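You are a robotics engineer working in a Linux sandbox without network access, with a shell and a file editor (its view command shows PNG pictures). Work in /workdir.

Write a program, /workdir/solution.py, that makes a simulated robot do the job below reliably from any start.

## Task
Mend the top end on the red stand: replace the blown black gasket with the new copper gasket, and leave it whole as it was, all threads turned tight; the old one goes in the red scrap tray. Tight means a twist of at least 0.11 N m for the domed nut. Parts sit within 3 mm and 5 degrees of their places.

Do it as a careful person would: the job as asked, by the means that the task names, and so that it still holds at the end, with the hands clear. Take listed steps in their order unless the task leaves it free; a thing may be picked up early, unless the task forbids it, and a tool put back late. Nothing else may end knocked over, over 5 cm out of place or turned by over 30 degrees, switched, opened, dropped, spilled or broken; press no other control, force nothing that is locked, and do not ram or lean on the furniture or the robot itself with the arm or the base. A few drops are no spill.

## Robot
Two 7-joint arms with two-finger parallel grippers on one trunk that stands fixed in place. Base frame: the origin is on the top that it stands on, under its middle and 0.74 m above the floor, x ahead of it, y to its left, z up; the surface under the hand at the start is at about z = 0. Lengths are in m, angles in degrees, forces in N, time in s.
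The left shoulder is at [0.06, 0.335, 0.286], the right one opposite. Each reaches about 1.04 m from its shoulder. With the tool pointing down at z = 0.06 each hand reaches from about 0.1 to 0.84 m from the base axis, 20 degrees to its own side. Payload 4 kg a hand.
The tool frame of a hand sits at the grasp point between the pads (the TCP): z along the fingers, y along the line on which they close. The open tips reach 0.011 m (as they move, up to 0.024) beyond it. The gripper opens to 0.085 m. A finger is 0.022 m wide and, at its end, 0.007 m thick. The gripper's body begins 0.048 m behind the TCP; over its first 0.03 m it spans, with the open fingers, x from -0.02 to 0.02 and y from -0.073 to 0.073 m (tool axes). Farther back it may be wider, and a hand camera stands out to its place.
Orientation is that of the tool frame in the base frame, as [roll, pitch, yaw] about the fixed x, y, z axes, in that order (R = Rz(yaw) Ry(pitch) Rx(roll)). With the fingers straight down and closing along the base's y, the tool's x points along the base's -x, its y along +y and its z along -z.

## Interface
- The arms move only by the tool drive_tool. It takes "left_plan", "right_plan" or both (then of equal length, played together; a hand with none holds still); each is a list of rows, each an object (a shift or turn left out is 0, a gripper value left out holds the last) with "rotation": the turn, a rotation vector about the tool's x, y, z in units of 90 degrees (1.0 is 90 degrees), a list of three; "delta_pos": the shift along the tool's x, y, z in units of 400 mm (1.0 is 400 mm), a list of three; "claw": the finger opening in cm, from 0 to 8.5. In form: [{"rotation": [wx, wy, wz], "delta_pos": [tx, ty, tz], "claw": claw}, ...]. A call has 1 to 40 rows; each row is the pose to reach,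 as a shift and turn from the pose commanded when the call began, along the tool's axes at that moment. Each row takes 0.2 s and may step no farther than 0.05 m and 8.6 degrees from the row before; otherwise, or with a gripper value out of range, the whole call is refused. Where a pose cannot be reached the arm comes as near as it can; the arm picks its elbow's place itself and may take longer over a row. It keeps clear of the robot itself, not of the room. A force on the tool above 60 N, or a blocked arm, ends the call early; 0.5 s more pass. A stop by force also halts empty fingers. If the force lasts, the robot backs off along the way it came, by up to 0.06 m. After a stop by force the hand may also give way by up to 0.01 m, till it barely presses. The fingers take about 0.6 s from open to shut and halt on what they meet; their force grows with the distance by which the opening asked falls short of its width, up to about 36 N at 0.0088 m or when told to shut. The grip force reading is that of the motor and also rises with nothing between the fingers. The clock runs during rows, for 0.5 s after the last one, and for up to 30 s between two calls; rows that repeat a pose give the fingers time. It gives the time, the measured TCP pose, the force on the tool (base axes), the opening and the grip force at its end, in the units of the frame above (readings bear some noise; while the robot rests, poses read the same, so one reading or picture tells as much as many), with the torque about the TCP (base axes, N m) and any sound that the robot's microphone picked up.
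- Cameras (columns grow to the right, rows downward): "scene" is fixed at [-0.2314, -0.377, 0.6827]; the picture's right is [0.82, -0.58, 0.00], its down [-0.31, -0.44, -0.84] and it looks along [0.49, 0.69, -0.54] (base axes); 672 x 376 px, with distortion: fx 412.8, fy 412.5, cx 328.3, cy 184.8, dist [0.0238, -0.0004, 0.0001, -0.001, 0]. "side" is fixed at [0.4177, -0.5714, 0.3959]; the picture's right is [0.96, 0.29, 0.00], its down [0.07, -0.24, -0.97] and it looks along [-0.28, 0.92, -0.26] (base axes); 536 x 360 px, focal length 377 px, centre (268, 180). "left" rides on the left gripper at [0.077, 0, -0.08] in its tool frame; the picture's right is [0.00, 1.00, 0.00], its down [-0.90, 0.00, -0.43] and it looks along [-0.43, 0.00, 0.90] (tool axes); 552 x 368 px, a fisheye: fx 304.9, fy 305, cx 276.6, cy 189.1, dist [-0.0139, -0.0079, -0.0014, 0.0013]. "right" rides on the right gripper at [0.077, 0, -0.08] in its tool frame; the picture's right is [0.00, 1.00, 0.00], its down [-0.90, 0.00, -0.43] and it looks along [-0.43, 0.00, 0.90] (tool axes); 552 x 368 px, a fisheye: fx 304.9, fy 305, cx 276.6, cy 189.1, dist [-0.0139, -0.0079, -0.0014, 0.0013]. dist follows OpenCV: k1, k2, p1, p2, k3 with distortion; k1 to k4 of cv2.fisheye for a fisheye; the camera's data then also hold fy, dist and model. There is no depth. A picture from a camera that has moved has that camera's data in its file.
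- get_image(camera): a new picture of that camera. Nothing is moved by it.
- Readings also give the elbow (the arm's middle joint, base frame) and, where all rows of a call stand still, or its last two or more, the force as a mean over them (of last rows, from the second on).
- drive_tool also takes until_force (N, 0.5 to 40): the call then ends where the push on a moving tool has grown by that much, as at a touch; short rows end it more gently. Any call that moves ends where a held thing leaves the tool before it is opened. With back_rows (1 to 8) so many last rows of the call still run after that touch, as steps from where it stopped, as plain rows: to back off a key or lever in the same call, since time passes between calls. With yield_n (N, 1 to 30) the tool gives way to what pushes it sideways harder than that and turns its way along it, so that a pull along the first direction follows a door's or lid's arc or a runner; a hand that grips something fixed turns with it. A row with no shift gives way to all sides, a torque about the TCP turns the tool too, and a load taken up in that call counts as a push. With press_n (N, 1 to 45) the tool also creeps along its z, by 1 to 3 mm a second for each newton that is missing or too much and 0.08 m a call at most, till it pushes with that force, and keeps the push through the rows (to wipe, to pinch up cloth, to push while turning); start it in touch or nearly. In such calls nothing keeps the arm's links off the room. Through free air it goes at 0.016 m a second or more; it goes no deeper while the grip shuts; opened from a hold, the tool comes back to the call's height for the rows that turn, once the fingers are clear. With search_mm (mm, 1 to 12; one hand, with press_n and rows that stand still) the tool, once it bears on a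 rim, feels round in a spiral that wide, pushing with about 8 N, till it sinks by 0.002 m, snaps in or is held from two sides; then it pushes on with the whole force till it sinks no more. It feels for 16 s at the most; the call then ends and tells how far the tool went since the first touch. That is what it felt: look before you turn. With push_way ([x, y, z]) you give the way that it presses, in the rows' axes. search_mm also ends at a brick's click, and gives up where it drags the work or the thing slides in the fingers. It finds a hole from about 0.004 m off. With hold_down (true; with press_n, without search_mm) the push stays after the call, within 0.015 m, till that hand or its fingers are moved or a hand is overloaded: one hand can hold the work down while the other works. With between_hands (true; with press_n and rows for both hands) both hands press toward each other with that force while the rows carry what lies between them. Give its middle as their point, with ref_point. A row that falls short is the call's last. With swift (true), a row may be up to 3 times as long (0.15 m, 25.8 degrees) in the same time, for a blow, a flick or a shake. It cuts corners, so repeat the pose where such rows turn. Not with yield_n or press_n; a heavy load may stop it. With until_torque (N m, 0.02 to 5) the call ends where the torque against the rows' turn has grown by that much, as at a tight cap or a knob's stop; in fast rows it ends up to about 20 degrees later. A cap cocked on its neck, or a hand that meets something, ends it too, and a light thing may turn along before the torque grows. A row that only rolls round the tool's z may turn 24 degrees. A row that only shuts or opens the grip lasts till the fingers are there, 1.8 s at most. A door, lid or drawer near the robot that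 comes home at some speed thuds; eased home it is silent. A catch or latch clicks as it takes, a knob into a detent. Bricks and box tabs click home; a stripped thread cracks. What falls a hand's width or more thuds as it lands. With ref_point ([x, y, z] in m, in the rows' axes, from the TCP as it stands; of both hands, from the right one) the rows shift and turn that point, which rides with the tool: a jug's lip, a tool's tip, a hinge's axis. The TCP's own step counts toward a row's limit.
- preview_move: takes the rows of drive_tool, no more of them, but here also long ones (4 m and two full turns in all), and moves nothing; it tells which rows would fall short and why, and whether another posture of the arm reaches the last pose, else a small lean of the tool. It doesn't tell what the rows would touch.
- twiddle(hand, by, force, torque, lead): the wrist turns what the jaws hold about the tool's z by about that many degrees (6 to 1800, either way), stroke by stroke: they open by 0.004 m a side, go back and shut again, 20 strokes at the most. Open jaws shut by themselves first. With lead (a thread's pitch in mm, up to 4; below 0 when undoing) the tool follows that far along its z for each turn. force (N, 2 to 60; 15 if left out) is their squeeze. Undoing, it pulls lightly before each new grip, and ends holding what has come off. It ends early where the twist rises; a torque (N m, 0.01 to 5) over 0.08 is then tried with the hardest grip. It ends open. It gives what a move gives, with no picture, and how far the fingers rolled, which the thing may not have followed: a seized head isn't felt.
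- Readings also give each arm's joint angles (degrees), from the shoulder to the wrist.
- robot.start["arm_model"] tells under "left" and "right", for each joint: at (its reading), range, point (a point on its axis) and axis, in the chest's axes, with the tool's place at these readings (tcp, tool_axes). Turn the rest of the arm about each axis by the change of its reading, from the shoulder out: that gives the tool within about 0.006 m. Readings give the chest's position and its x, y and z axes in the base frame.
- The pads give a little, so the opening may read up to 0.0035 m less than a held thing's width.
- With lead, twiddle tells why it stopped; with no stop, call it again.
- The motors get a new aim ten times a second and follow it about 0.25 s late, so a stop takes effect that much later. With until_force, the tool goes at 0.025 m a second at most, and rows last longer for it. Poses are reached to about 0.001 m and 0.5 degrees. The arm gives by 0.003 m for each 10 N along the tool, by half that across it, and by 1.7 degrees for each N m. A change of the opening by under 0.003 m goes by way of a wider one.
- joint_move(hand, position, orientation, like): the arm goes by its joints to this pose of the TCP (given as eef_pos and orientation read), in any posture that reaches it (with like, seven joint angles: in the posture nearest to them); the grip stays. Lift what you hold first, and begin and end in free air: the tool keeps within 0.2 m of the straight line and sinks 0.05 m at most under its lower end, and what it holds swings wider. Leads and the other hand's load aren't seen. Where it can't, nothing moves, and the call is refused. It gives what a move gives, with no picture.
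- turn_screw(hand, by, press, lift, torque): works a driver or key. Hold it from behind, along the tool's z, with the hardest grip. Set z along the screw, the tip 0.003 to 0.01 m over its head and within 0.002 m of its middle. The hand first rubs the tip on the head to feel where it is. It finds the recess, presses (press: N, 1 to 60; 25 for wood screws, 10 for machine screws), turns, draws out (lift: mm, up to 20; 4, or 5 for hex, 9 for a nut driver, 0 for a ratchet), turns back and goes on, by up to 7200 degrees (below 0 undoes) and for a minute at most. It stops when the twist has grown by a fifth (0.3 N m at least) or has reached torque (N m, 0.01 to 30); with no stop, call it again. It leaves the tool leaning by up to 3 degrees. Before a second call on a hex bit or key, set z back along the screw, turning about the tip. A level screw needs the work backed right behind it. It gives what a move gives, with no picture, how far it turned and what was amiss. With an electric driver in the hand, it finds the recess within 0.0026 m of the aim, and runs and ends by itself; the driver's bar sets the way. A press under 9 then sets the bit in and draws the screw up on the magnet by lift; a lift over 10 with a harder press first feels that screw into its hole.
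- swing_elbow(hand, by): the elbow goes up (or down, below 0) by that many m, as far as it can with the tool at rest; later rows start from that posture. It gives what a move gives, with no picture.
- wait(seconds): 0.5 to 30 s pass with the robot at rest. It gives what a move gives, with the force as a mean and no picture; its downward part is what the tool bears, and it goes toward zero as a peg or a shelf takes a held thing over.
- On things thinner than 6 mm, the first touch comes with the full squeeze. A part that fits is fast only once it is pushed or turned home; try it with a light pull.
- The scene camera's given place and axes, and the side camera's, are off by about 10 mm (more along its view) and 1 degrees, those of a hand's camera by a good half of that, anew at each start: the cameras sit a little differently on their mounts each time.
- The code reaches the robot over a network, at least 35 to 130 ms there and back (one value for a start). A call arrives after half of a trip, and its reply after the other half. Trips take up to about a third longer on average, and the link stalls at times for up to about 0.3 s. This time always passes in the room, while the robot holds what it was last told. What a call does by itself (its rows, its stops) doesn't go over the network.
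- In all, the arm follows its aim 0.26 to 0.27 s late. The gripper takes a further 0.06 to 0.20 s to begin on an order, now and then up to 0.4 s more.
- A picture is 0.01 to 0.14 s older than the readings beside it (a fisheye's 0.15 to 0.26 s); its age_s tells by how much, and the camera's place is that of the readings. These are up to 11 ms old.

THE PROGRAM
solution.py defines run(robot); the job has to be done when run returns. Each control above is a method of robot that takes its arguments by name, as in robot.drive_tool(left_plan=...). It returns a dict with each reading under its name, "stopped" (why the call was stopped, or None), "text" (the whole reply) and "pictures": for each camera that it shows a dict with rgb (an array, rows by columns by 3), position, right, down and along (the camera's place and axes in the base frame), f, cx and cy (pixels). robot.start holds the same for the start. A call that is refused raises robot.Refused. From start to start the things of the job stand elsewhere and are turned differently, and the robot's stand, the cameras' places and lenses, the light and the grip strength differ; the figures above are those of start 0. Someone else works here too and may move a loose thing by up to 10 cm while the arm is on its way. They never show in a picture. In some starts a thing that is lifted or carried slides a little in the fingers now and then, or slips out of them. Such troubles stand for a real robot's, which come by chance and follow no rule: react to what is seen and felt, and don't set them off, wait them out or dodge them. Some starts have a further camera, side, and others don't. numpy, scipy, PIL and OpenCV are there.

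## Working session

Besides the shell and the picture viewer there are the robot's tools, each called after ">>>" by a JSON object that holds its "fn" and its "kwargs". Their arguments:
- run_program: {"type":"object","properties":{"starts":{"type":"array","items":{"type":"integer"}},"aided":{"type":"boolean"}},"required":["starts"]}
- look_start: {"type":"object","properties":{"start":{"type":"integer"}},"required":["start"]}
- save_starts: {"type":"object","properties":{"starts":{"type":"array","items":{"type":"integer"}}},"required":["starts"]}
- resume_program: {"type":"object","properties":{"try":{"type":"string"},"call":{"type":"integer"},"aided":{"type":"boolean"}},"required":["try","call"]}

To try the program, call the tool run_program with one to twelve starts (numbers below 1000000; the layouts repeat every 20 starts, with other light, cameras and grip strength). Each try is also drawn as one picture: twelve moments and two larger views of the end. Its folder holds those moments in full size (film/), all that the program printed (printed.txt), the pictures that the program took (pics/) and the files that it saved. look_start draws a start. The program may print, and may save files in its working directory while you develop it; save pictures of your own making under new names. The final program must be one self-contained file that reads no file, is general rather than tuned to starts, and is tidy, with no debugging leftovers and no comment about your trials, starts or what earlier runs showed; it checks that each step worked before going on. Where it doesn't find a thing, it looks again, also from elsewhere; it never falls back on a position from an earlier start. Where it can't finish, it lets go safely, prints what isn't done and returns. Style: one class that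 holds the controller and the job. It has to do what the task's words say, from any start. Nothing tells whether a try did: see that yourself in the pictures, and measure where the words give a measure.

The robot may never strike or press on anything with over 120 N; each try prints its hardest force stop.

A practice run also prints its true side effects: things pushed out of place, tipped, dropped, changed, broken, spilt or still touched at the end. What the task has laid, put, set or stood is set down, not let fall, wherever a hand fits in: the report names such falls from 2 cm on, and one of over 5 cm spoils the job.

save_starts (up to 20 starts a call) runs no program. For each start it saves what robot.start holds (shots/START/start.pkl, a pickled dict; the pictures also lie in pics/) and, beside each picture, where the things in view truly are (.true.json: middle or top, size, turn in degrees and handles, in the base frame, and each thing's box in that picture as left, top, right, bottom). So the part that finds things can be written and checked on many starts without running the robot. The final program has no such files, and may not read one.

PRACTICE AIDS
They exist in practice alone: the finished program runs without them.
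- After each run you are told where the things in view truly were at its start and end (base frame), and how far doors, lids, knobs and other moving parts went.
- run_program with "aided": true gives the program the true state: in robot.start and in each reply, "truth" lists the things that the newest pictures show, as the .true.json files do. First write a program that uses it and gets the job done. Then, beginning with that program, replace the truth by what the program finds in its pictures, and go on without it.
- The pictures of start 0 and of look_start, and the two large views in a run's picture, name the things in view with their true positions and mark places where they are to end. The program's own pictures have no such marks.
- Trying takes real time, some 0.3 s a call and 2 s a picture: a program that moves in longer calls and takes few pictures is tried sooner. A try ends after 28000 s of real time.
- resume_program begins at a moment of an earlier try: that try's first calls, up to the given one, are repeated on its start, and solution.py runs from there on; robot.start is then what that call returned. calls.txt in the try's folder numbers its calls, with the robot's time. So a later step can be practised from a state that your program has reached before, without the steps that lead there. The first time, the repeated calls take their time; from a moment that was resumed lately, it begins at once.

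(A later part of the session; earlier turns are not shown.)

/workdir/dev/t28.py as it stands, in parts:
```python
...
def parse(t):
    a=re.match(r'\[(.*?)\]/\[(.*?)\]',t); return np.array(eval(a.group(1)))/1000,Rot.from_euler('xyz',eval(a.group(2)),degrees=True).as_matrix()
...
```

>>> {"fn": "run_program", "kwargs": {"starts": [221,222,223,224,225,226,227,228,229,230,231,232]}}

```text
start 221: the program ran to its end; ended at 1251 s after 581 calls; force stops 0; side effects: none; picture: runs/050_start221/film.png
truly, at the start (base frame, m): new copper gasket middle [0.415, -0.07, 0.021], turned -90.0 degrees; finned cylinder head middle [0.284, 0.108, 0.129], turned -90.0 degrees; camshaft middle [0.285, 0.115, 0.151], turned -90.0 degrees; rocker carrier middle [0.285, 0.105, 0.162], turned -90.0 degrees; domed nut middle [0.261, 0.134, 0.182], turned -90.0 degrees; domed nut middle [0.309, 0.134, 0.182], turned -90.0 degrees; domed nut middle [0.261, 0.076, 0.182], turned -90.0 degrees; domed nut middle [0.309, 0.076, 0.182], turned -90.0 degrees; blown black gasket middle [0.285, 0.095, 0.097], turned -90.0 degrees; scrap tray top [0.281, -0.058, 0.004], turned -99.0 degrees; steel parts pan middle [0.415, 0.28, 0.008], turned -90.0 degrees; wooden gasket rest middle [0.415, -0.055, 0.01], turned -90.0 degrees; red scrap tray middle [0.281, -0.058, 0.012], turned -99.0 degrees; long steel sleeve middle [0.275, -0.255, 0.02], turned -90.0 degrees; top end leaflet middle [0.596, 0.035, 0.133], turned -86.0 degrees; black starter ratchet middle [0.35, -0.25, 0.005], turned -90.0 degrees
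truly, at the end (base frame, m): new copper gasket middle [0.286, 0.094, 0.097], turned -90.0 degrees; finned cylinder head middle [0.283, 0.109, 0.129], turned -90.0 degrees; camshaft middle [0.284, 0.115, 0.151], turned -90.0 degrees; rocker carrier middle [0.285, 0.105, 0.162], turned -91.0 degrees; domed nut middle [0.261, 0.134, 0.182], turned 117.0 degrees; domed nut middle [0.309, 0.134, 0.182], turned 126.0 degrees; domed nut middle [0.261, 0.076, 0.182], turned 129.0 degrees; domed nut middle [0.309, 0.076, 0.182], turned 125.0 degrees; blown black gasket middle [0.281, -0.049, 0.005], turned -99.0 degrees; scrap tray top [0.281, -0.058, 0.004], turned -99.0 degrees; red scrap tray middle [0.281, -0.058, 0.012], turned -99.0 degrees; wooden gasket rest middle [0.415, -0.055, 0.01], turned -90.0 degrees; long steel sleeve middle [0.275, -0.255, 0.02], turned -90.0 degrees; black starter ratchet middle [0.35, -0.25, 0.005], turned -90.0 degrees; top end leaflet middle [0.596, 0.035, 0.133], turned -86.0 degrees; beige shorts middle [0.138, 0.611, 0.028], its own corners (two of the hem, then the upper outer ends) [[0.063, 0.603, 0.001], [0.153, 0.704, 0.002], [0.103, 0.661, 0.023], [0.237, 0.65, 0.001]], the middle of its top edge [0.199, 0.665, 0.017], 20% lying open
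nut 1 is tight: 0.16 N m
nut 2 is tight: 0.18 N m
nut 3 is tight: 0.17 N m
nut 4 is tight: 0.15 N m
The top end is mended.

start 222: the program ran to its end; ended at 1304 s after 559 calls; force stops 0; side effects: none; picture: runs/050_start222/film.png
truly, at the start (base frame, m): new copper gasket middle [0.308, 0.114, 0.021], turned -104.0 degrees; finned cylinder head middle [0.184, 0.208, 0.129], turned -90.0 degrees; camshaft middle [0.185, 0.215, 0.151], turned -90.0 degrees; rocker carrier middle [0.185, 0.205, 0.162], turned -90.0 degrees; domed nut middle [0.161, 0.234, 0.182], turned -90.0 degrees; domed nut middle [0.209, 0.234, 0.182], turned -90.0 degrees; domed nut middle [0.161, 0.176, 0.182], turned -90.0 degrees; domed nut middle [0.209, 0.176, 0.182], turned -90.0 degrees; blown black gasket middle [0.185, 0.195, 0.097], turned -90.0 degrees; scrap tray top [0.172, 0.015, 0.004], turned -90.0 degrees; top end leaflet middle [0.503, 0.215, 0.133], turned -95.0 degrees; wooden gasket rest middle [0.312, 0.129, 0.01], turned -104.0 degrees; red scrap tray middle [0.172, 0.015, 0.012], turned -90.0 degrees; ramp plate middle [0.35, -0.15, 0.007], turned -90.0 degrees; steel parts pan middle [0.315, 0.38, 0.008], turned -90.0 degrees; black starter ratchet middle [0.25, -0.15, 0.005], turned -90.0 degrees
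truly, at the end (base frame, m): new copper gasket middle [0.185, 0.194, 0.097], turned -90.0 degrees; finned cylinder head middle [0.184, 0.209, 0.129], turned -90.0 degrees; camshaft middle [0.185, 0.216, 0.151], turned -90.0 degrees; rocker carrier middle [0.185, 0.206, 0.162], turned -90.0 degrees; domed nut middle [0.161, 0.234, 0.182], turned -113.0 degrees; domed nut middle [0.209, 0.234, 0.182], turned 138.0 degrees; domed nut middle [0.161, 0.176, 0.182], turned 141.0 degrees; domed nut middle [0.209, 0.176, 0.182], turned 131.0 degrees; blown black gasket middle [0.175, 0.023, 0.005], turned -90.0 degrees; scrap tray top [0.172, 0.015, 0.004], turned -90.0 degrees; wooden gasket rest middle [0.312, 0.129, 0.01], turned -104.0 degrees; red scrap tray middle [0.172, 0.015, 0.012], turned -90.0 degrees; steel parts pan middle [0.315, 0.38, 0.008], turned -90.0 degrees; beige shorts middle [0.038, 0.711, 0.028], its own corners (two of the hem, then the upper outer ends) [[-0.037, 0.703, 0.001], [0.053, 0.804, 0.002], [0.003, 0.761, 0.023], [0.137, 0.75, 0.001]], the middle of its top edge [0.099, 0.765, 0.017], 20% lying open; top end leaflet middle [0.503, 0.215, 0.133], turned -95.0 degrees
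nut 1 is tight: 0.24 N m
nut 2 is tight: 0.22 N m
nut 3 is tight: 0.22 N m
nut 4 is tight: 0.21 N m
The top end is mended.

start 223: the program ran to its end; ended at 1173 s after 525 calls; force stops 0; side effects: none; picture: runs/050_start223/film.png
truly, at the start (base frame, m): new copper gasket middle [0.423, 0.018, 0.021], turned -80.0 degrees; finned cylinder head middle [0.284, 0.108, 0.129], turned -90.0 degrees; camshaft middle [0.285, 0.115, 0.151], turned -90.0 degrees; rocker carrier middle [0.285, 0.105, 0.162], turned -90.0 degrees; domed nut middle [0.261, 0.134, 0.182], turned -90.0 degrees; domed nut middle [0.309, 0.134, 0.182], turned -90.0 degrees; domed nut middle [0.261, 0.076, 0.182], turned -90.0 degrees; domed nut middle [0.309, 0.076, 0.182], turned -90.0 degrees; blown black gasket middle [0.285, 0.095, 0.097], turned -90.0 degrees; scrap tray top [0.272, -0.085, 0.004], turned -90.0 degrees; steel parts pan middle [0.415, 0.28, 0.008], turned -90.0 degrees; red scrap tray middle [0.272, -0.085, 0.012], turned -90.0 degrees; top end leaflet middle [0.61, 0.064, 0.133], turned -86.0 degrees; wooden gasket rest middle [0.421, 0.034, 0.01], turned -80.0 degrees; long steel sleeve middle [0.275, -0.255, 0.02], turned -90.0 degrees; black starter ratchet middle [0.35, -0.25, 0.005], turned -90.0 degrees
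truly, at the end (base frame, m): new copper gasket middle [0.284, 0.094, 0.097], turned -90.0 degrees; finned cylinder head middle [0.284, 0.108, 0.129], turned -90.0 degrees; camshaft middle [0.285, 0.114, 0.151], turned -90.0 degrees; rocker carrier middle [0.284, 0.105, 0.162], turned -90.0 degrees; domed nut middle [0.261, 0.134, 0.182], turned 111.0 degrees; domed nut middle [0.309, 0.134, 0.182], turned 119.0 degrees; domed nut middle [0.261, 0.076, 0.182], turned 123.0 degrees; domed nut middle [0.309, 0.076, 0.182], turned 120.0 degrees; blown black gasket middle [0.271, -0.077, 0.005], turned -89.0 degrees; scrap tray top [0.272, -0.085, 0.004], turned -90.0 degrees; wooden gasket rest middle [0.421, 0.034, 0.01], turned -80.0 degrees; red scrap tray middle [0.272, -0.085, 0.012], turned -90.0 degrees; steel parts pan middle [0.415, 0.28, 0.008], turned -90.0 degrees; beige shorts middle [0.138, 0.611, 0.028], its own corners (two of the hem, then the upper outer ends) [[0.063, 0.603, 0.001], [0.153, 0.704, 0.002], [0.103, 0.661, 0.023], [0.237, 0.65, 0.001]], the middle of its top edge [0.199, 0.665, 0.017], 20% lying open; top end leaflet middle [0.61, 0.064, 0.133], turned -86.0 degrees
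nut 1 is tight: 0.23 N m
nut 2 is tight: 0.19 N m
nut 3 is tight: 0.17 N m
nut 4 is tight: 0.20 N m
The top end is mended.

start 224: the program ran to its end; ended at 1260 s after 533 calls; force stops 0; side effects: none; picture: runs/050_start224/film.png
truly, at the start (base frame, m): new copper gasket middle [0.313, -0.055, 0.021], turned -88.0 degrees; finned cylinder head middle [0.184, 0.109, 0.129], turned -90.0 degrees; camshaft middle [0.185, 0.115, 0.151], turned -90.0 degrees; rocker carrier middle [0.185, 0.105, 0.162], turned -90.0 degrees; domed nut middle [0.161, 0.134, 0.182], turned -90.0 degrees; domed nut middle [0.209, 0.134, 0.182], turned -90.0 degrees; domed nut middle [0.161, 0.076, 0.182], turned -90.0 degrees; domed nut middle [0.209, 0.076, 0.182], turned -90.0 degrees; blown black gasket middle [0.185, 0.095, 0.097], turned -90.0 degrees; scrap tray top [0.172, -0.085, 0.004], turned -90.0 degrees; top end leaflet middle [0.501, 0.054, 0.133], turned -85.0 degrees; wooden gasket rest middle [0.313, -0.039, 0.01], turned -88.0 degrees; steel parts pan middle [0.315, 0.28, 0.008], turned -90.0 degrees; ramp plate middle [0.35, -0.25, 0.007], turned -90.0 degrees
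truly, at the end (base frame, m): new copper gasket middle [0.184, 0.095, 0.097], turned -90.0 degrees; finned cylinder head middle [0.184, 0.109, 0.129], turned -90.0 degrees; camshaft middle [0.185, 0.116, 0.151], turned -90.0 degrees; rocker carrier middle [0.184, 0.105, 0.162], turned -90.0 degrees; domed nut middle [0.161, 0.134, 0.182], turned 120.0 degrees; domed nut middle [0.209, 0.134, 0.182], turned 127.0 degrees; domed nut middle [0.161, 0.076, 0.182], turned 132.0 degrees; domed nut middle [0.209, 0.076, 0.182], turned 124.0 degrees; blown black gasket middle [0.17, -0.093, 0.005], turned 90.0 degrees; scrap tray top [0.172, -0.085, 0.004], turned -90.0 degrees; red scrap tray middle [0.172, -0.085, 0.012], turned -90.0 degrees; wooden gasket rest middle [0.313, -0.039, 0.01], turned -88.0 degrees; steel parts pan middle [0.315, 0.28, 0.008], turned -90.0 degrees; beige shorts middle [0.037, 0.611, 0.028], its own corners (two of the hem, then the upper outer ends) [[-0.037, 0.603, 0.001], [0.053, 0.704, 0.002], [0.003, 0.661, 0.023], [0.137, 0.65, 0.001]], the middle of its top edge [0.099, 0.665, 0.017], 20% lying open; top end leaflet middle [0.501, 0.054, 0.133], turned -85.0 degrees
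nut 1 is tight: 0.25 N m
nut 2 is tight: 0.24 N m
nut 3 is tight: 0.20 N m
nut 4 is tight: 0.25 N m
The top end is mended.

start 225: the program ran to its end; ended at 1222 s after 521 calls; force stops 0; side effects: none; picture: runs/050_start225/film.png
truly, at the start (base frame, m): new copper gasket middle [0.326, 0.077, 0.021], turned -89.0 degrees; finned cylinder head middle [0.184, 0.208, 0.129], turned -90.0 degrees; camshaft middle [0.185, 0.215, 0.151], turned -90.0 degrees; rocker carrier middle [0.185, 0.205, 0.162], turned -90.0 degrees; domed nut middle [0.161, 0.234, 0.182], turned -90.0 degrees; domed nut middle [0.209, 0.234, 0.182], turned -90.0 degrees; domed nut middle [0.161, 0.176, 0.182], turned -90.0 degrees; domed nut middle [0.209, 0.176, 0.182], turned -90.0 degrees; blown black gasket middle [0.185, 0.195, 0.097], turned -90.0 degrees; scrap tray top [0.172, 0.015, 0.004], turned -90.0 degrees; top end leaflet middle [0.514, 0.249, 0.133], turned -86.0 degrees; wooden gasket rest middle [0.325, 0.092, 0.01], turned -89.0 degrees; steel parts pan middle [0.315, 0.38, 0.008], turned -90.0 degrees; ramp plate middle [0.35, -0.15, 0.007], turned -90.0 degrees; red scrap tray middle [0.172, 0.015, 0.012], turned -90.0 degrees
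truly, at the end (base frame, m): new copper gasket middle [0.185, 0.195, 0.097], turned -90.0 degrees; finned cylinder head middle [0.185, 0.208, 0.129], turned -90.0 degrees; camshaft middle [0.186, 0.214, 0.151], turned -90.0 degrees; rocker carrier middle [0.186, 0.205, 0.162], turned -90.0 degrees; domed nut middle [0.161, 0.234, 0.182], turned -102.0 degrees; domed nut middle [0.209, 0.234, 0.182], turned 136.0 degrees; domed nut middle [0.161, 0.176, 0.182], turned 139.0 degrees; domed nut middle [0.209, 0.176, 0.182], turned 135.0 degrees; blown black gasket middle [0.172, 0.023, 0.005], turned -90.0 degrees; scrap tray top [0.172, 0.015, 0.004], turned -90.0 degrees; red scrap tray middle [0.172, 0.015, 0.012], turned -90.0 degrees; wooden gasket rest middle [0.325, 0.092, 0.01], turned -89.0 degrees; steel parts pan middle [0.315, 0.38, 0.008], turned -90.0 degrees; beige shorts middle [0.038, 0.711, 0.028], its own corners (two of the hem, then the upper outer ends) [[-0.037, 0.703, 0.001], [0.053, 0.804, 0.002], [0.003, 0.761, 0.023], [0.137, 0.75, 0.001]], the middle of its top edge [0.099, 0.765, 0.017], 20% lying open; top end leaflet middle [0.514, 0.249, 0.133], turned -86.0 degrees
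nut 1 is tight: 0.20 N m
nut 2 is tight: 0.21 N m
nut 3 is tight: 0.20 N m
nut 4 is tight: 0.23 N m
The top end is mended.

start 226: the program ran to its end; ended at 1216 s after 517 calls; force stops 0; side effects: none; picture: runs/050_start226/film.png
truly, at the start (base frame, m): new copper gasket middle [0.318, 0.024, 0.021], turned -97.0 degrees; finned cylinder head middle [0.184, 0.159, 0.129], turned -90.0 degrees; camshaft middle [0.185, 0.165, 0.151], turned -90.0 degrees; rocker carrier middle [0.185, 0.155, 0.162], turned -90.0 degrees; domed nut middle [0.161, 0.184, 0.182], turned -90.0 degrees; domed nut middle [0.209, 0.184, 0.182], turned -90.0 degrees; domed nut middle [0.161, 0.126, 0.182], turned -90.0 degrees; domed nut middle [0.209, 0.126, 0.182], turned -90.0 degrees; blown black gasket middle [0.185, 0.145, 0.097], turned -90.0 degrees; scrap tray top [0.172, -0.035, 0.004], turned -90.0 degrees; top end leaflet middle [0.496, 0.204, 0.133], turned -94.0 degrees; folded grey shorts middle [0.342, 0.662, 0.024], turned 1.0 degrees; wooden gasket rest middle [0.32, 0.04, 0.01], turned -97.0 degrees; folded grey shorts middle [0.356, 0.655, 0.008], turned -1.0 degrees; red scrap tray middle [0.172, -0.035, 0.012], turned -90.0 degrees
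truly, at the end (base frame, m): new copper gasket middle [0.185, 0.145, 0.097], turned -90.0 degrees; finned cylinder head middle [0.185, 0.159, 0.129], turned -90.0 degrees; camshaft middle [0.186, 0.165, 0.151], turned -90.0 degrees; rocker carrier middle [0.185, 0.155, 0.162], turned -90.0 degrees; domed nut middle [0.161, 0.184, 0.182], turned 125.0 degrees; domed nut middle [0.209, 0.184, 0.182], turned 130.0 degrees; domed nut middle [0.161, 0.126, 0.182], turned 131.0 degrees; domed nut middle [0.209, 0.126, 0.182], turned 128.0 degrees; blown black gasket middle [0.175, -0.042, 0.005], turned 90.0 degrees; scrap tray top [0.172, -0.035, 0.004], turned -90.0 degrees; red scrap tray middle [0.172, -0.035, 0.012], turned -90.0 degrees; wooden gasket rest middle [0.32, 0.04, 0.01], turned -97.0 degrees; steel parts pan middle [0.315, 0.33, 0.008], turned -90.0 degrees; beige shorts middle [0.037, 0.661, 0.028], its own corners (two of the hem, then the upper outer ends) [[-0.037, 0.653, 0.001], [0.053, 0.754, 0.002], [0.003, 0.711, 0.023], [0.137, 0.7, 0.001]], the middle of its top edge [0.099, 0.715, 0.017], 20% lying open; top end leaflet middle [0.496, 0.204, 0.133], turned -94.0 degrees
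nut 1 is tight: 0.24 N m
nut 2 is tight: 0.21 N m
nut 3 is tight: 0.21 N m
nut 4 is tight: 0.23 N m
The top end is mended.

start 227: the program ran to its end; ended at 1280 s after 540 calls; force stops 0; side effects: none; picture: runs/050_start227/film.png
truly, at the start (base frame, m): new copper gasket middle [0.412, 0.085, 0.021], turned -90.0 degrees; finned cylinder head middle [0.284, 0.209, 0.129], turned -90.0 degrees; camshaft middle [0.285, 0.215, 0.151], turned -90.0 degrees; rocker carrier middle [0.285, 0.205, 0.162], turned -90.0 degrees; domed nut middle [0.261, 0.234, 0.182], turned -90.0 degrees; domed nut middle [0.309, 0.234, 0.182], turned -90.0 degrees; domed nut middle [0.261, 0.176, 0.182], turned -90.0 degrees; domed nut middle [0.309, 0.176, 0.182], turned -90.0 degrees; blown black gasket middle [0.285, 0.195, 0.097], turned -90.0 degrees; scrap tray top [0.272, 0.015, 0.004], turned -90.0 degrees; top end leaflet middle [0.585, 0.192, 0.133], turned -91.0 degrees; wooden gasket rest middle [0.412, 0.1, 0.01], turned -90.0 degrees; folded grey shorts middle [0.442, 0.712, 0.024], turned 1.0 degrees; red scrap tray middle [0.272, 0.015, 0.012], turned -90.0 degrees; ramp plate middle [0.45, -0.15, 0.007], turned -90.0 degrees; steel parts pan middle [0.415, 0.38, 0.008], turned -90.0 degrees
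truly, at the end (base frame, m): new copper gasket middle [0.286, 0.195, 0.097], turned -90.0 degrees; finned cylinder head middle [0.283, 0.208, 0.129], turned -91.0 degrees; camshaft middle [0.284, 0.215, 0.151], turned -91.0 degrees; rocker carrier middle [0.285, 0.206, 0.162], turned -90.0 degrees; domed nut middle [0.261, 0.234, 0.182], turned 56.0 degrees; domed nut middle [0.309, 0.234, 0.182], turned 127.0 degrees; domed nut middle [0.261, 0.176, 0.182], turned 132.0 degrees; domed nut middle [0.309, 0.176, 0.182], turned 127.0 degrees; blown black gasket middle [0.271, 0.024, 0.005], turned -90.0 degrees; scrap tray top [0.272, 0.015, 0.004], turned -90.0 degrees; wooden gasket rest middle [0.412, 0.1, 0.01], turned -90.0 degrees; red scrap tray middle [0.272, 0.015, 0.012], turned -90.0 degrees; steel parts pan middle [0.415, 0.38, 0.008], turned -90.0 degrees; top end leaflet middle [0.585, 0.192, 0.133], turned -91.0 degrees; beige shorts middle [0.137, 0.711, 0.028], its own corners (two of the hem, then the upper outer ends) [[0.063, 0.703, 0.001], [0.153, 0.804, 0.002], [0.103, 0.761, 0.023], [0.237, 0.75, 0.001]], the middle of its top edge [0.199, 0.765, 0.017], 20% lying open
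The nut has slipped out of the fingers.
nut 2 is not where it should be: looking for it.
nut 1 is tight: 0.20 N m
nut 2 is tight: 0.21 N m
nut 3 is tight: 0.20 N m
nut 4 is tight: 0.18 N m
The top end is mended.

start 228: the program ran to its end; ended at 1420 s after 637 calls; force stops 0; side effects: none; picture: runs/050_start228/film.png
truly, at the start (base frame, m): new copper gasket middle [0.315, 0.127, 0.021], turned -95.0 degrees; finned cylinder head middle [0.184, 0.258, 0.129], turned -90.0 degrees; camshaft middle [0.185, 0.265, 0.151], turned -90.0 degrees; rocker carrier middle [0.185, 0.255, 0.162], turned -90.0 degrees; domed nut middle [0.161, 0.284, 0.182], turned -90.0 degrees; domed nut middle [0.209, 0.284, 0.182], turned -90.0 degrees; domed nut middle [0.161, 0.226, 0.182], turned -90.0 degrees; domed nut middle [0.209, 0.226, 0.182], turned -90.0 degrees; blown black gasket middle [0.185, 0.245, 0.097], turned -90.0 degrees; scrap tray top [0.172, 0.065, 0.004], turned -90.0 degrees; top end leaflet middle [0.498, 0.256, 0.133], turned -89.0 degrees; wooden gasket rest middle [0.317, 0.142, 0.01], turned -95.0 degrees; ramp plate middle [0.35, -0.1, 0.007], turned -90.0 degrees; black starter ratchet middle [0.25, -0.1, 0.005], turned -90.0 degrees
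truly, at the end (base frame, m): new copper gasket middle [0.184, 0.245, 0.097], turned -90.0 degrees; finned cylinder head middle [0.183, 0.259, 0.129], turned -90.0 degrees; camshaft middle [0.185, 0.266, 0.151], turned -90.0 degrees; rocker carrier middle [0.184, 0.255, 0.162], turned -90.0 degrees; domed nut middle [0.161, 0.284, 0.182], turned -119.0 degrees; domed nut middle [0.209, 0.284, 0.182], turned 133.0 degrees; domed nut middle [0.161, 0.226, 0.182], turned -102.0 degrees; domed nut middle [0.209, 0.226, 0.182], turned 131.0 degrees; blown black gasket middle [0.173, 0.073, 0.005], turned -90.0 degrees; scrap tray top [0.172, 0.065, 0.004], turned -90.0 degrees; wooden gasket rest middle [0.317, 0.142, 0.01], turned -95.0 degrees; steel parts pan middle [0.315, 0.43, 0.008], turned -90.0 degrees; red scrap tray middle [0.172, 0.065, 0.012], turned -90.0 degrees; top end leaflet middle [0.498, 0.256, 0.133], turned -89.0 degrees; beige shorts middle [0.038, 0.761, 0.028], its own corners (two of the hem, then the upper outer ends) [[-0.037, 0.753, 0.001], [0.053, 0.854, 0.002], [0.003, 0.811, 0.023], [0.137, 0.8, 0.001]], the middle of its top edge [0.099, 0.815, 0.017], 20% lying open
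nut 1 is tight: 0.27 N m
nut 2 is tight: 0.21 N m
nut 3 is tight: 0.22 N m
nut 4 is tight: 0.22 N m
The top end is mended.

start 229: the program ran to its end; ended at 1232 s after 538 calls; force stops 0; side effects: none; picture: runs/050_start229/film.png
truly, at the start (base frame, m): new copper gasket middle [0.429, 0.062, 0.021], turned -99.0 degrees; finned cylinder head middle [0.284, 0.109, 0.129], turned -90.0 degrees; camshaft middle [0.285, 0.115, 0.151], turned -90.0 degrees; rocker carrier middle [0.285, 0.105, 0.162], turned -90.0 degrees; domed nut middle [0.261, 0.134, 0.182], turned -90.0 degrees; domed nut middle [0.309, 0.134, 0.182], turned -90.0 degrees; domed nut middle [0.261, 0.076, 0.182], turned -90.0 degrees; domed nut middle [0.309, 0.076, 0.182], turned -90.0 degrees; blown black gasket middle [0.285, 0.095, 0.097], turned -90.0 degrees; scrap tray top [0.272, -0.085, 0.004], turned -90.0 degrees; top end leaflet middle [0.618, 0.146, 0.133], turned -90.0 degrees; wooden gasket rest middle [0.431, 0.078, 0.01], turned -99.0 degrees; red scrap tray middle [0.272, -0.085, 0.012], turned -90.0 degrees; ramp plate middle [0.45, -0.25, 0.007], turned -90.0 degrees
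truly, at the end (base frame, m): new copper gasket middle [0.286, 0.094, 0.097], turned -90.0 degrees; finned cylinder head middle [0.283, 0.108, 0.129], turned -90.0 degrees; camshaft middle [0.284, 0.115, 0.151], turned -90.0 degrees; rocker carrier middle [0.285, 0.105, 0.162], turned -91.0 degrees; domed nut middle [0.261, 0.134, 0.182], turned 134.0 degrees; domed nut middle [0.309, 0.134, 0.182], turned 126.0 degrees; domed nut middle [0.261, 0.076, 0.182], turned 130.0 degrees; domed nut middle [0.309, 0.076, 0.182], turned 126.0 degrees; blown black gasket middle [0.273, -0.076, 0.005], turned -91.0 degrees; scrap tray top [0.272, -0.085, 0.004], turned -90.0 degrees; wooden gasket rest middle [0.431, 0.078, 0.01], turned -99.0 degrees; red scrap tray middle [0.272, -0.085, 0.012], turned -90.0 degrees; steel parts pan middle [0.415, 0.28, 0.008], turned -90.0 degrees; beige shorts middle [0.137, 0.611, 0.028], its own corners (two of the hem, then the upper outer ends) [[0.063, 0.603, 0.001], [0.153, 0.704, 0.002], [0.103, 0.661, 0.023], [0.237, 0.65, 0.001]], the middle of its top edge [0.199, 0.665, 0.017], 20% lying open; top end leaflet middle [0.618, 0.146, 0.133], turned -90.0 degrees
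nut 1 is tight: 0.18 N m
nut 2 is tight: 0.15 N m
nut 3 is tight: 0.20 N m
nut 4 is tight: 0.15 N m
The top end is mended.

start 230: the program ran to its end; ended at 1210 s after 548 calls; force stops 0; side effects: none; picture: runs/050_start230/film.png
truly, at the start (base frame, m): new copper gasket middle [0.417, -0.104, 0.021], turned -93.0 degrees; finned cylinder head middle [0.284, 0.108, 0.129], turned -90.0 degrees; camshaft middle [0.285, 0.115, 0.151], turned -90.0 degrees; rocker carrier middle [0.285, 0.105, 0.162], turned -90.0 degrees; domed nut middle [0.261, 0.134, 0.182], turned -90.0 degrees; domed nut middle [0.309, 0.134, 0.182], turned -90.0 degrees; domed nut middle [0.261, 0.076, 0.182], turned -90.0 degrees; domed nut middle [0.309, 0.076, 0.182], turned -90.0 degrees; blown black gasket middle [0.285, 0.095, 0.097], turned -90.0 degrees; scrap tray top [0.267, -0.053, 0.004], turned -99.0 degrees; wooden gasket rest middle [0.417, -0.089, 0.01], turned -93.0 degrees; red scrap tray middle [0.267, -0.053, 0.012], turned -99.0 degrees; long steel sleeve middle [0.275, -0.255, 0.02], turned -90.0 degrees; black starter ratchet middle [0.35, -0.25, 0.005], turned -90.0 degrees; ramp plate middle [0.45, -0.25, 0.007], turned -90.0 degrees; top end leaflet middle [0.591, 0.148, 0.133], turned -86.0 degrees
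truly, at the end (base frame, m): new copper gasket middle [0.286, 0.094, 0.097], turned -90.0 degrees; finned cylinder head middle [0.284, 0.109, 0.129], turned -91.0 degrees; camshaft middle [0.285, 0.115, 0.151], turned -91.0 degrees; rocker carrier middle [0.285, 0.106, 0.162], turned -90.0 degrees; domed nut middle [0.261, 0.134, 0.182], turned 123.0 degrees; domed nut middle [0.309, 0.134, 0.182], turned 113.0 degrees; domed nut middle [0.261, 0.076, 0.182], turned 120.0 degrees; domed nut middle [0.309, 0.076, 0.182], turned 120.0 degrees; blown black gasket middle [0.266, -0.041, 0.005], turned -99.0 degrees; scrap tray top [0.267, -0.053, 0.004], turned -98.0 degrees; red scrap tray middle [0.267, -0.053, 0.012], turned -98.0 degrees; steel parts pan middle [0.415, 0.28, 0.008], turned -90.0 degrees; wooden gasket rest middle [0.417, -0.089, 0.01], turned -93.0 degrees; top end leaflet middle [0.591, 0.148, 0.133], turned -86.0 degrees; beige shorts middle [0.138, 0.611, 0.028], its own corners (two of the hem, then the upper outer ends) [[0.063, 0.603, 0.001], [0.153, 0.704, 0.002], [0.103, 0.661, 0.023], [0.237, 0.65, 0.001]], the middle of its top edge [0.199, 0.665, 0.017], 20% lying open
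nut 1 is tight: 0.23 N m
nut 2 is tight: 0.24 N m
nut 3 is tight: 0.24 N m
nut 4 is tight: 0.24 N m
The top end is mended.

start 231: the program ran to its end; ended at 1314 s after 600 calls; force stops 0; side effects: none; picture: runs/050_start231/film.png
truly, at the start (base frame, m): new copper gasket middle [0.415, -0.05, 0.021], turned -100.0 degrees; finned cylinder head middle [0.284, 0.158, 0.129], turned -90.0 degrees; camshaft middle [0.285, 0.165, 0.151], turned -90.0 degrees; rocker carrier middle [0.285, 0.155, 0.162], turned -90.0 degrees; domed nut middle [0.261, 0.184, 0.182], turned -90.0 degrees; domed nut middle [0.309, 0.184, 0.182], turned -90.0 degrees; domed nut middle [0.261, 0.126, 0.182], turned -90.0 degrees; domed nut middle [0.309, 0.126, 0.182], turned -90.0 degrees; blown black gasket middle [0.285, 0.145, 0.097], turned -90.0 degrees; scrap tray top [0.272, -0.035, 0.004], turned -90.0 degrees; steel parts pan middle [0.415, 0.33, 0.008], turned -90.0 degrees; folded grey shorts middle [0.442, 0.661, 0.024], turned 1.0 degrees
truly, at the end (base frame, m): new copper gasket middle [0.285, 0.144, 0.097], turned -90.0 degrees; finned cylinder head middle [0.285, 0.159, 0.129], turned -90.0 degrees; camshaft middle [0.286, 0.165, 0.151], turned -90.0 degrees; rocker carrier middle [0.286, 0.155, 0.162], turned -90.0 degrees; domed nut middle [0.261, 0.184, 0.182], turned 127.0 degrees; domed nut middle [0.309, 0.184, 0.182], turned 122.0 degrees; domed nut middle [0.261, 0.126, 0.182], turned 124.0 degrees; domed nut middle [0.309, 0.126, 0.182], turned 20.0 degrees; blown black gasket middle [0.272, -0.026, 0.005], turned -90.0 degrees; scrap tray top [0.272, -0.035, 0.004], turned -90.0 degrees; red scrap tray middle [0.272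, -0.035, 0.012], turned -90.0 degrees; steel parts pan middle [0.415, 0.33, 0.008], turned -90.0 degrees; wooden gasket rest middle [0.418, -0.035, 0.01], turned -100.0 degrees; top end leaflet middle [0.587, 0.115, 0.133], turned -90.0 degrees; beige shorts middle [0.138, 0.661, 0.028], its own corners (two of the hem, then the upper outer ends) [[0.063, 0.653, 0.001], [0.153, 0.754, 0.002], [0.103, 0.711, 0.023], [0.237, 0.7, 0.001]], the middle of its top edge [0.199, 0.715, 0.017], 20% lying open
nut 1 is not where it should be: looking for it.
nut 1 is tight: 0.23 N m
nut 2 is tight: 0.21 N m
nut 3 is tight: 0.25 N m
nut 4 is tight: 0.22 N m
The top end is mended.

start 232: the program ran to its end; ended at 1216 s after 542 calls; force stops 0; side effects: none; picture: runs/050_start232/film.png
truly, at the start (base frame, m): new copper gasket middle [0.32, -0.058, 0.021], turned -105.0 degrees; finned cylinder head middle [0.184, 0.109, 0.129], turned -90.0 degrees; camshaft middle [0.185, 0.115, 0.151], turned -90.0 degrees; rocker carrier middle [0.185, 0.105, 0.162], turned -90.0 degrees; domed nut middle [0.161, 0.134, 0.182], turned -90.0 degrees; domed nut middle [0.209, 0.134, 0.182], turned -90.0 degrees; domed nut middle [0.161, 0.076, 0.182], turned -90.0 degrees; domed nut middle [0.209, 0.076, 0.182], turned -90.0 degrees; blown black gasket middle [0.185, 0.095, 0.097], turned -90.0 degrees; scrap tray top [0.172, -0.085, 0.004], turned -90.0 degrees; top end leaflet middle [0.515, 0.119, 0.133], turned -89.0 degrees; wooden gasket rest middle [0.324, -0.043, 0.01], turned -105.0 degrees
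truly, at the end (base frame, m): new copper gasket middle [0.185, 0.094, 0.097], turned -90.0 degrees; finned cylinder head middle [0.184, 0.109, 0.129], turned -90.0 degrees; camshaft middle [0.186, 0.116, 0.151], turned -90.0 degrees; rocker carrier middle [0.184, 0.105, 0.162], turned -90.0 degrees; domed nut middle [0.161, 0.134, 0.182], turned 143.0 degrees; domed nut middle [0.209, 0.134, 0.182], turned 119.0 degrees; domed nut middle [0.161, 0.076, 0.182], turned 80.0 degrees; domed nut middle [0.209, 0.076, 0.182], turned 133.0 degrees; blown black gasket middle [0.174, -0.092, 0.005], turned 90.0 degrees; scrap tray top [0.172, -0.085, 0.004], turned -90.0 degrees; red scrap tray middle [0.172, -0.085, 0.012], turned -90.0 degrees; wooden gasket rest middle [0.324, -0.043, 0.01], turned -105.0 degrees; steel parts pan middle [0.315, 0.28, 0.008], turned -90.0 degrees; beige shorts middle [0.037, 0.611, 0.028], its own corners (two of the hem, then the upper outer ends) [[-0.037, 0.603, 0.001], [0.053, 0.704, 0.002], [0.003, 0.661, 0.023], [0.137, 0.65, 0.001]], the middle of its top edge [0.099, 0.665, 0.017], 20% lying open; top end leaflet middle [0.515, 0.119, 0.133], turned -89.0 degrees
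nut 1 is tight: 0.15 N m
nut 2 is tight: 0.17 N m
nut 3 is tight: 0.14 N m
nut 4 is tight: 0.18 N m
The top end is mended.
```

View /workdir/runs/050_start227/film.png

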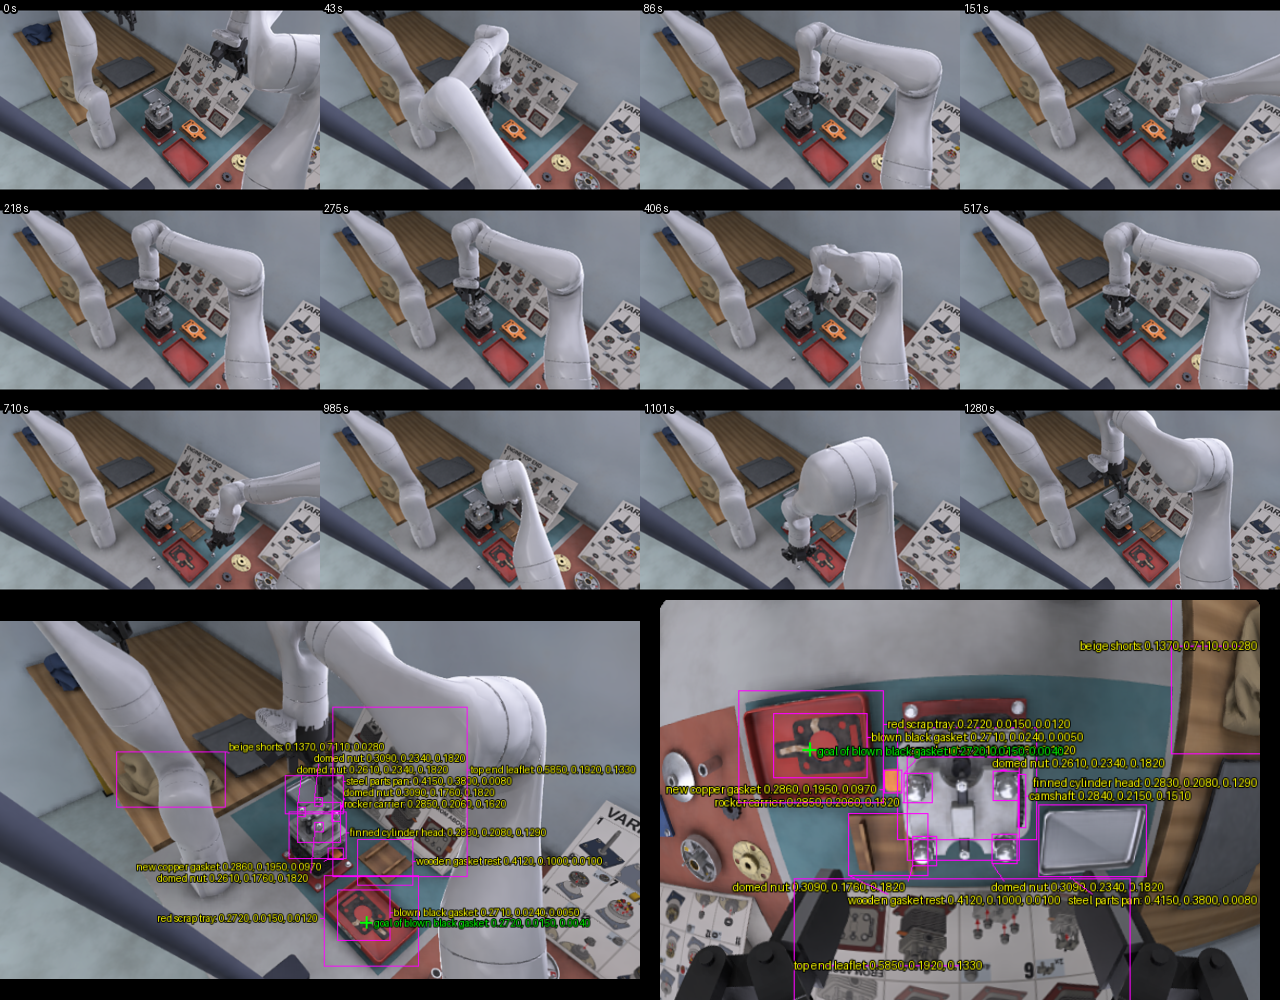

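```bash
cd /workdir; cmp solution.py runs/050_start232/solution.py && echo "solution.py is the file that ran"; grep -c -E "open\(|truth|pickle" solution.py; cat runs/050_start*/printed.txt | grep -o "0\.[0-9]* N m" | sort | sed -n '1p;$p'
```

```text
solution.py is the file that ran
0
0.14 N m
0.27 N m
```

```bash
cd /workdir && cmp solution.py dev/job_v14.py && echo same_as_v14 && python3 -c "import ast;t=ast.parse(open('solution.py').read());print([n.name for n in t.body if isinstance(n,(ast.ClassDef,ast.FunctionDef))])" && wc -l solution.py && grep -nE "open\(|pickle|np\.load|imread|imwrite|truth" solution.py; ls -d runs/050_* ; for d in runs/050_*; do echo "== $d"; tail -n 6 $d/printed.txt; done
```

```text
same_as_v14
['turn', 'wrap', 'bearing', 'up', 'level', 'apart', 'kept_off', 'placed', 'raised', 'tilt', 'tool_axes', 'pinching', 'tip_reach', 'creases', 'draw_nut', 'edge', 'arc', 'mirrored', 'plate', 'part', 'TopEndRepair', 'run']
1464 solution.py
runs/050_start221
runs/050_start222
runs/050_start223
runs/050_start224
runs/050_start225
runs/050_start226
runs/050_start227
runs/050_start228
runs/050_start229
runs/050_start230
runs/050_start231
runs/050_start232
== runs/050_start221
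nut 1 is tight: 0.16 N m
nut 2 is tight: 0.18 N m
nut 3 is tight: 0.17 N m
nut 4 is tight: 0.15 N m
The top end is mended.
== runs/050_start222
nut 1 is tight: 0.24 N m
nut 2 is tight: 0.22 N m
nut 3 is tight: 0.22 N m
nut 4 is tight: 0.21 N m
The top end is mended.
== runs/050_start223
nut 1 is tight: 0.23 N m
nut 2 is tight: 0.19 N m
nut 3 is tight: 0.17 N m
nut 4 is tight: 0.20 N m
The top end is mended.
== runs/050_start224
nut 1 is tight: 0.25 N m
nut 2 is tight: 0.24 N m
nut 3 is tight: 0.20 N m
nut 4 is tight: 0.25 N m
The top end is mended.
== runs/050_start225
nut 1 is tight: 0.20 N m
nut 2 is tight: 0.21 N m
nut 3 is tight: 0.20 N m
nut 4 is tight: 0.23 N m
The top end is mended.
== runs/050_start226
nut 1 is tight: 0.24 N m
nut 2 is tight: 0.21 N m
nut 3 is tight: 0.21 N m
nut 4 is tight: 0.23 N m
The top end is mended.
== runs/050_start227
nut 2 is not where it should be: looking for it.
nut 1 is tight: 0.20 N m
nut 2 is tight: 0.21 N m
nut 3 is tight: 0.20 N m
nut 4 is tight: 0.18 N m
The top end is mended.
== runs/050_start228
nut 1 is tight: 0.27 N m
nut 2 is tight: 0.21 N m
nut 3 is tight: 0.22 N m
nut 4 is tight: 0.22 N m
The top end is mended.
== runs/050_start229
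nut 1 is tight: 0.18 N m
nut 2 is tight: 0.15 N m
nut 3 is tight: 0.20 N m
nut 4 is tight: 0.15 N m
The top end is mended.
== runs/050_start230
nut 1 is tight: 0.23 N m
nut 2 is tight: 0.24 N m
nut 3 is tight: 0.24 N m
nut 4 is tight: 0.24 N m
The top end is mended.
== runs/050_start231
nut 1 is not where it should be: looking for it.
nut 1 is tight: 0.23 N m
nut 2 is tight: 0.21 N m
nut 3 is tight: 0.25 N m
nut 4 is tight: 0.22 N m
The top end is mended.
== runs/050_start232
nut 1 is tight: 0.15 N m
nut 2 is tight: 0.17 N m
nut 3 is tight: 0.14 N m
nut 4 is tight: 0.18 N m
The top end is mended.
```

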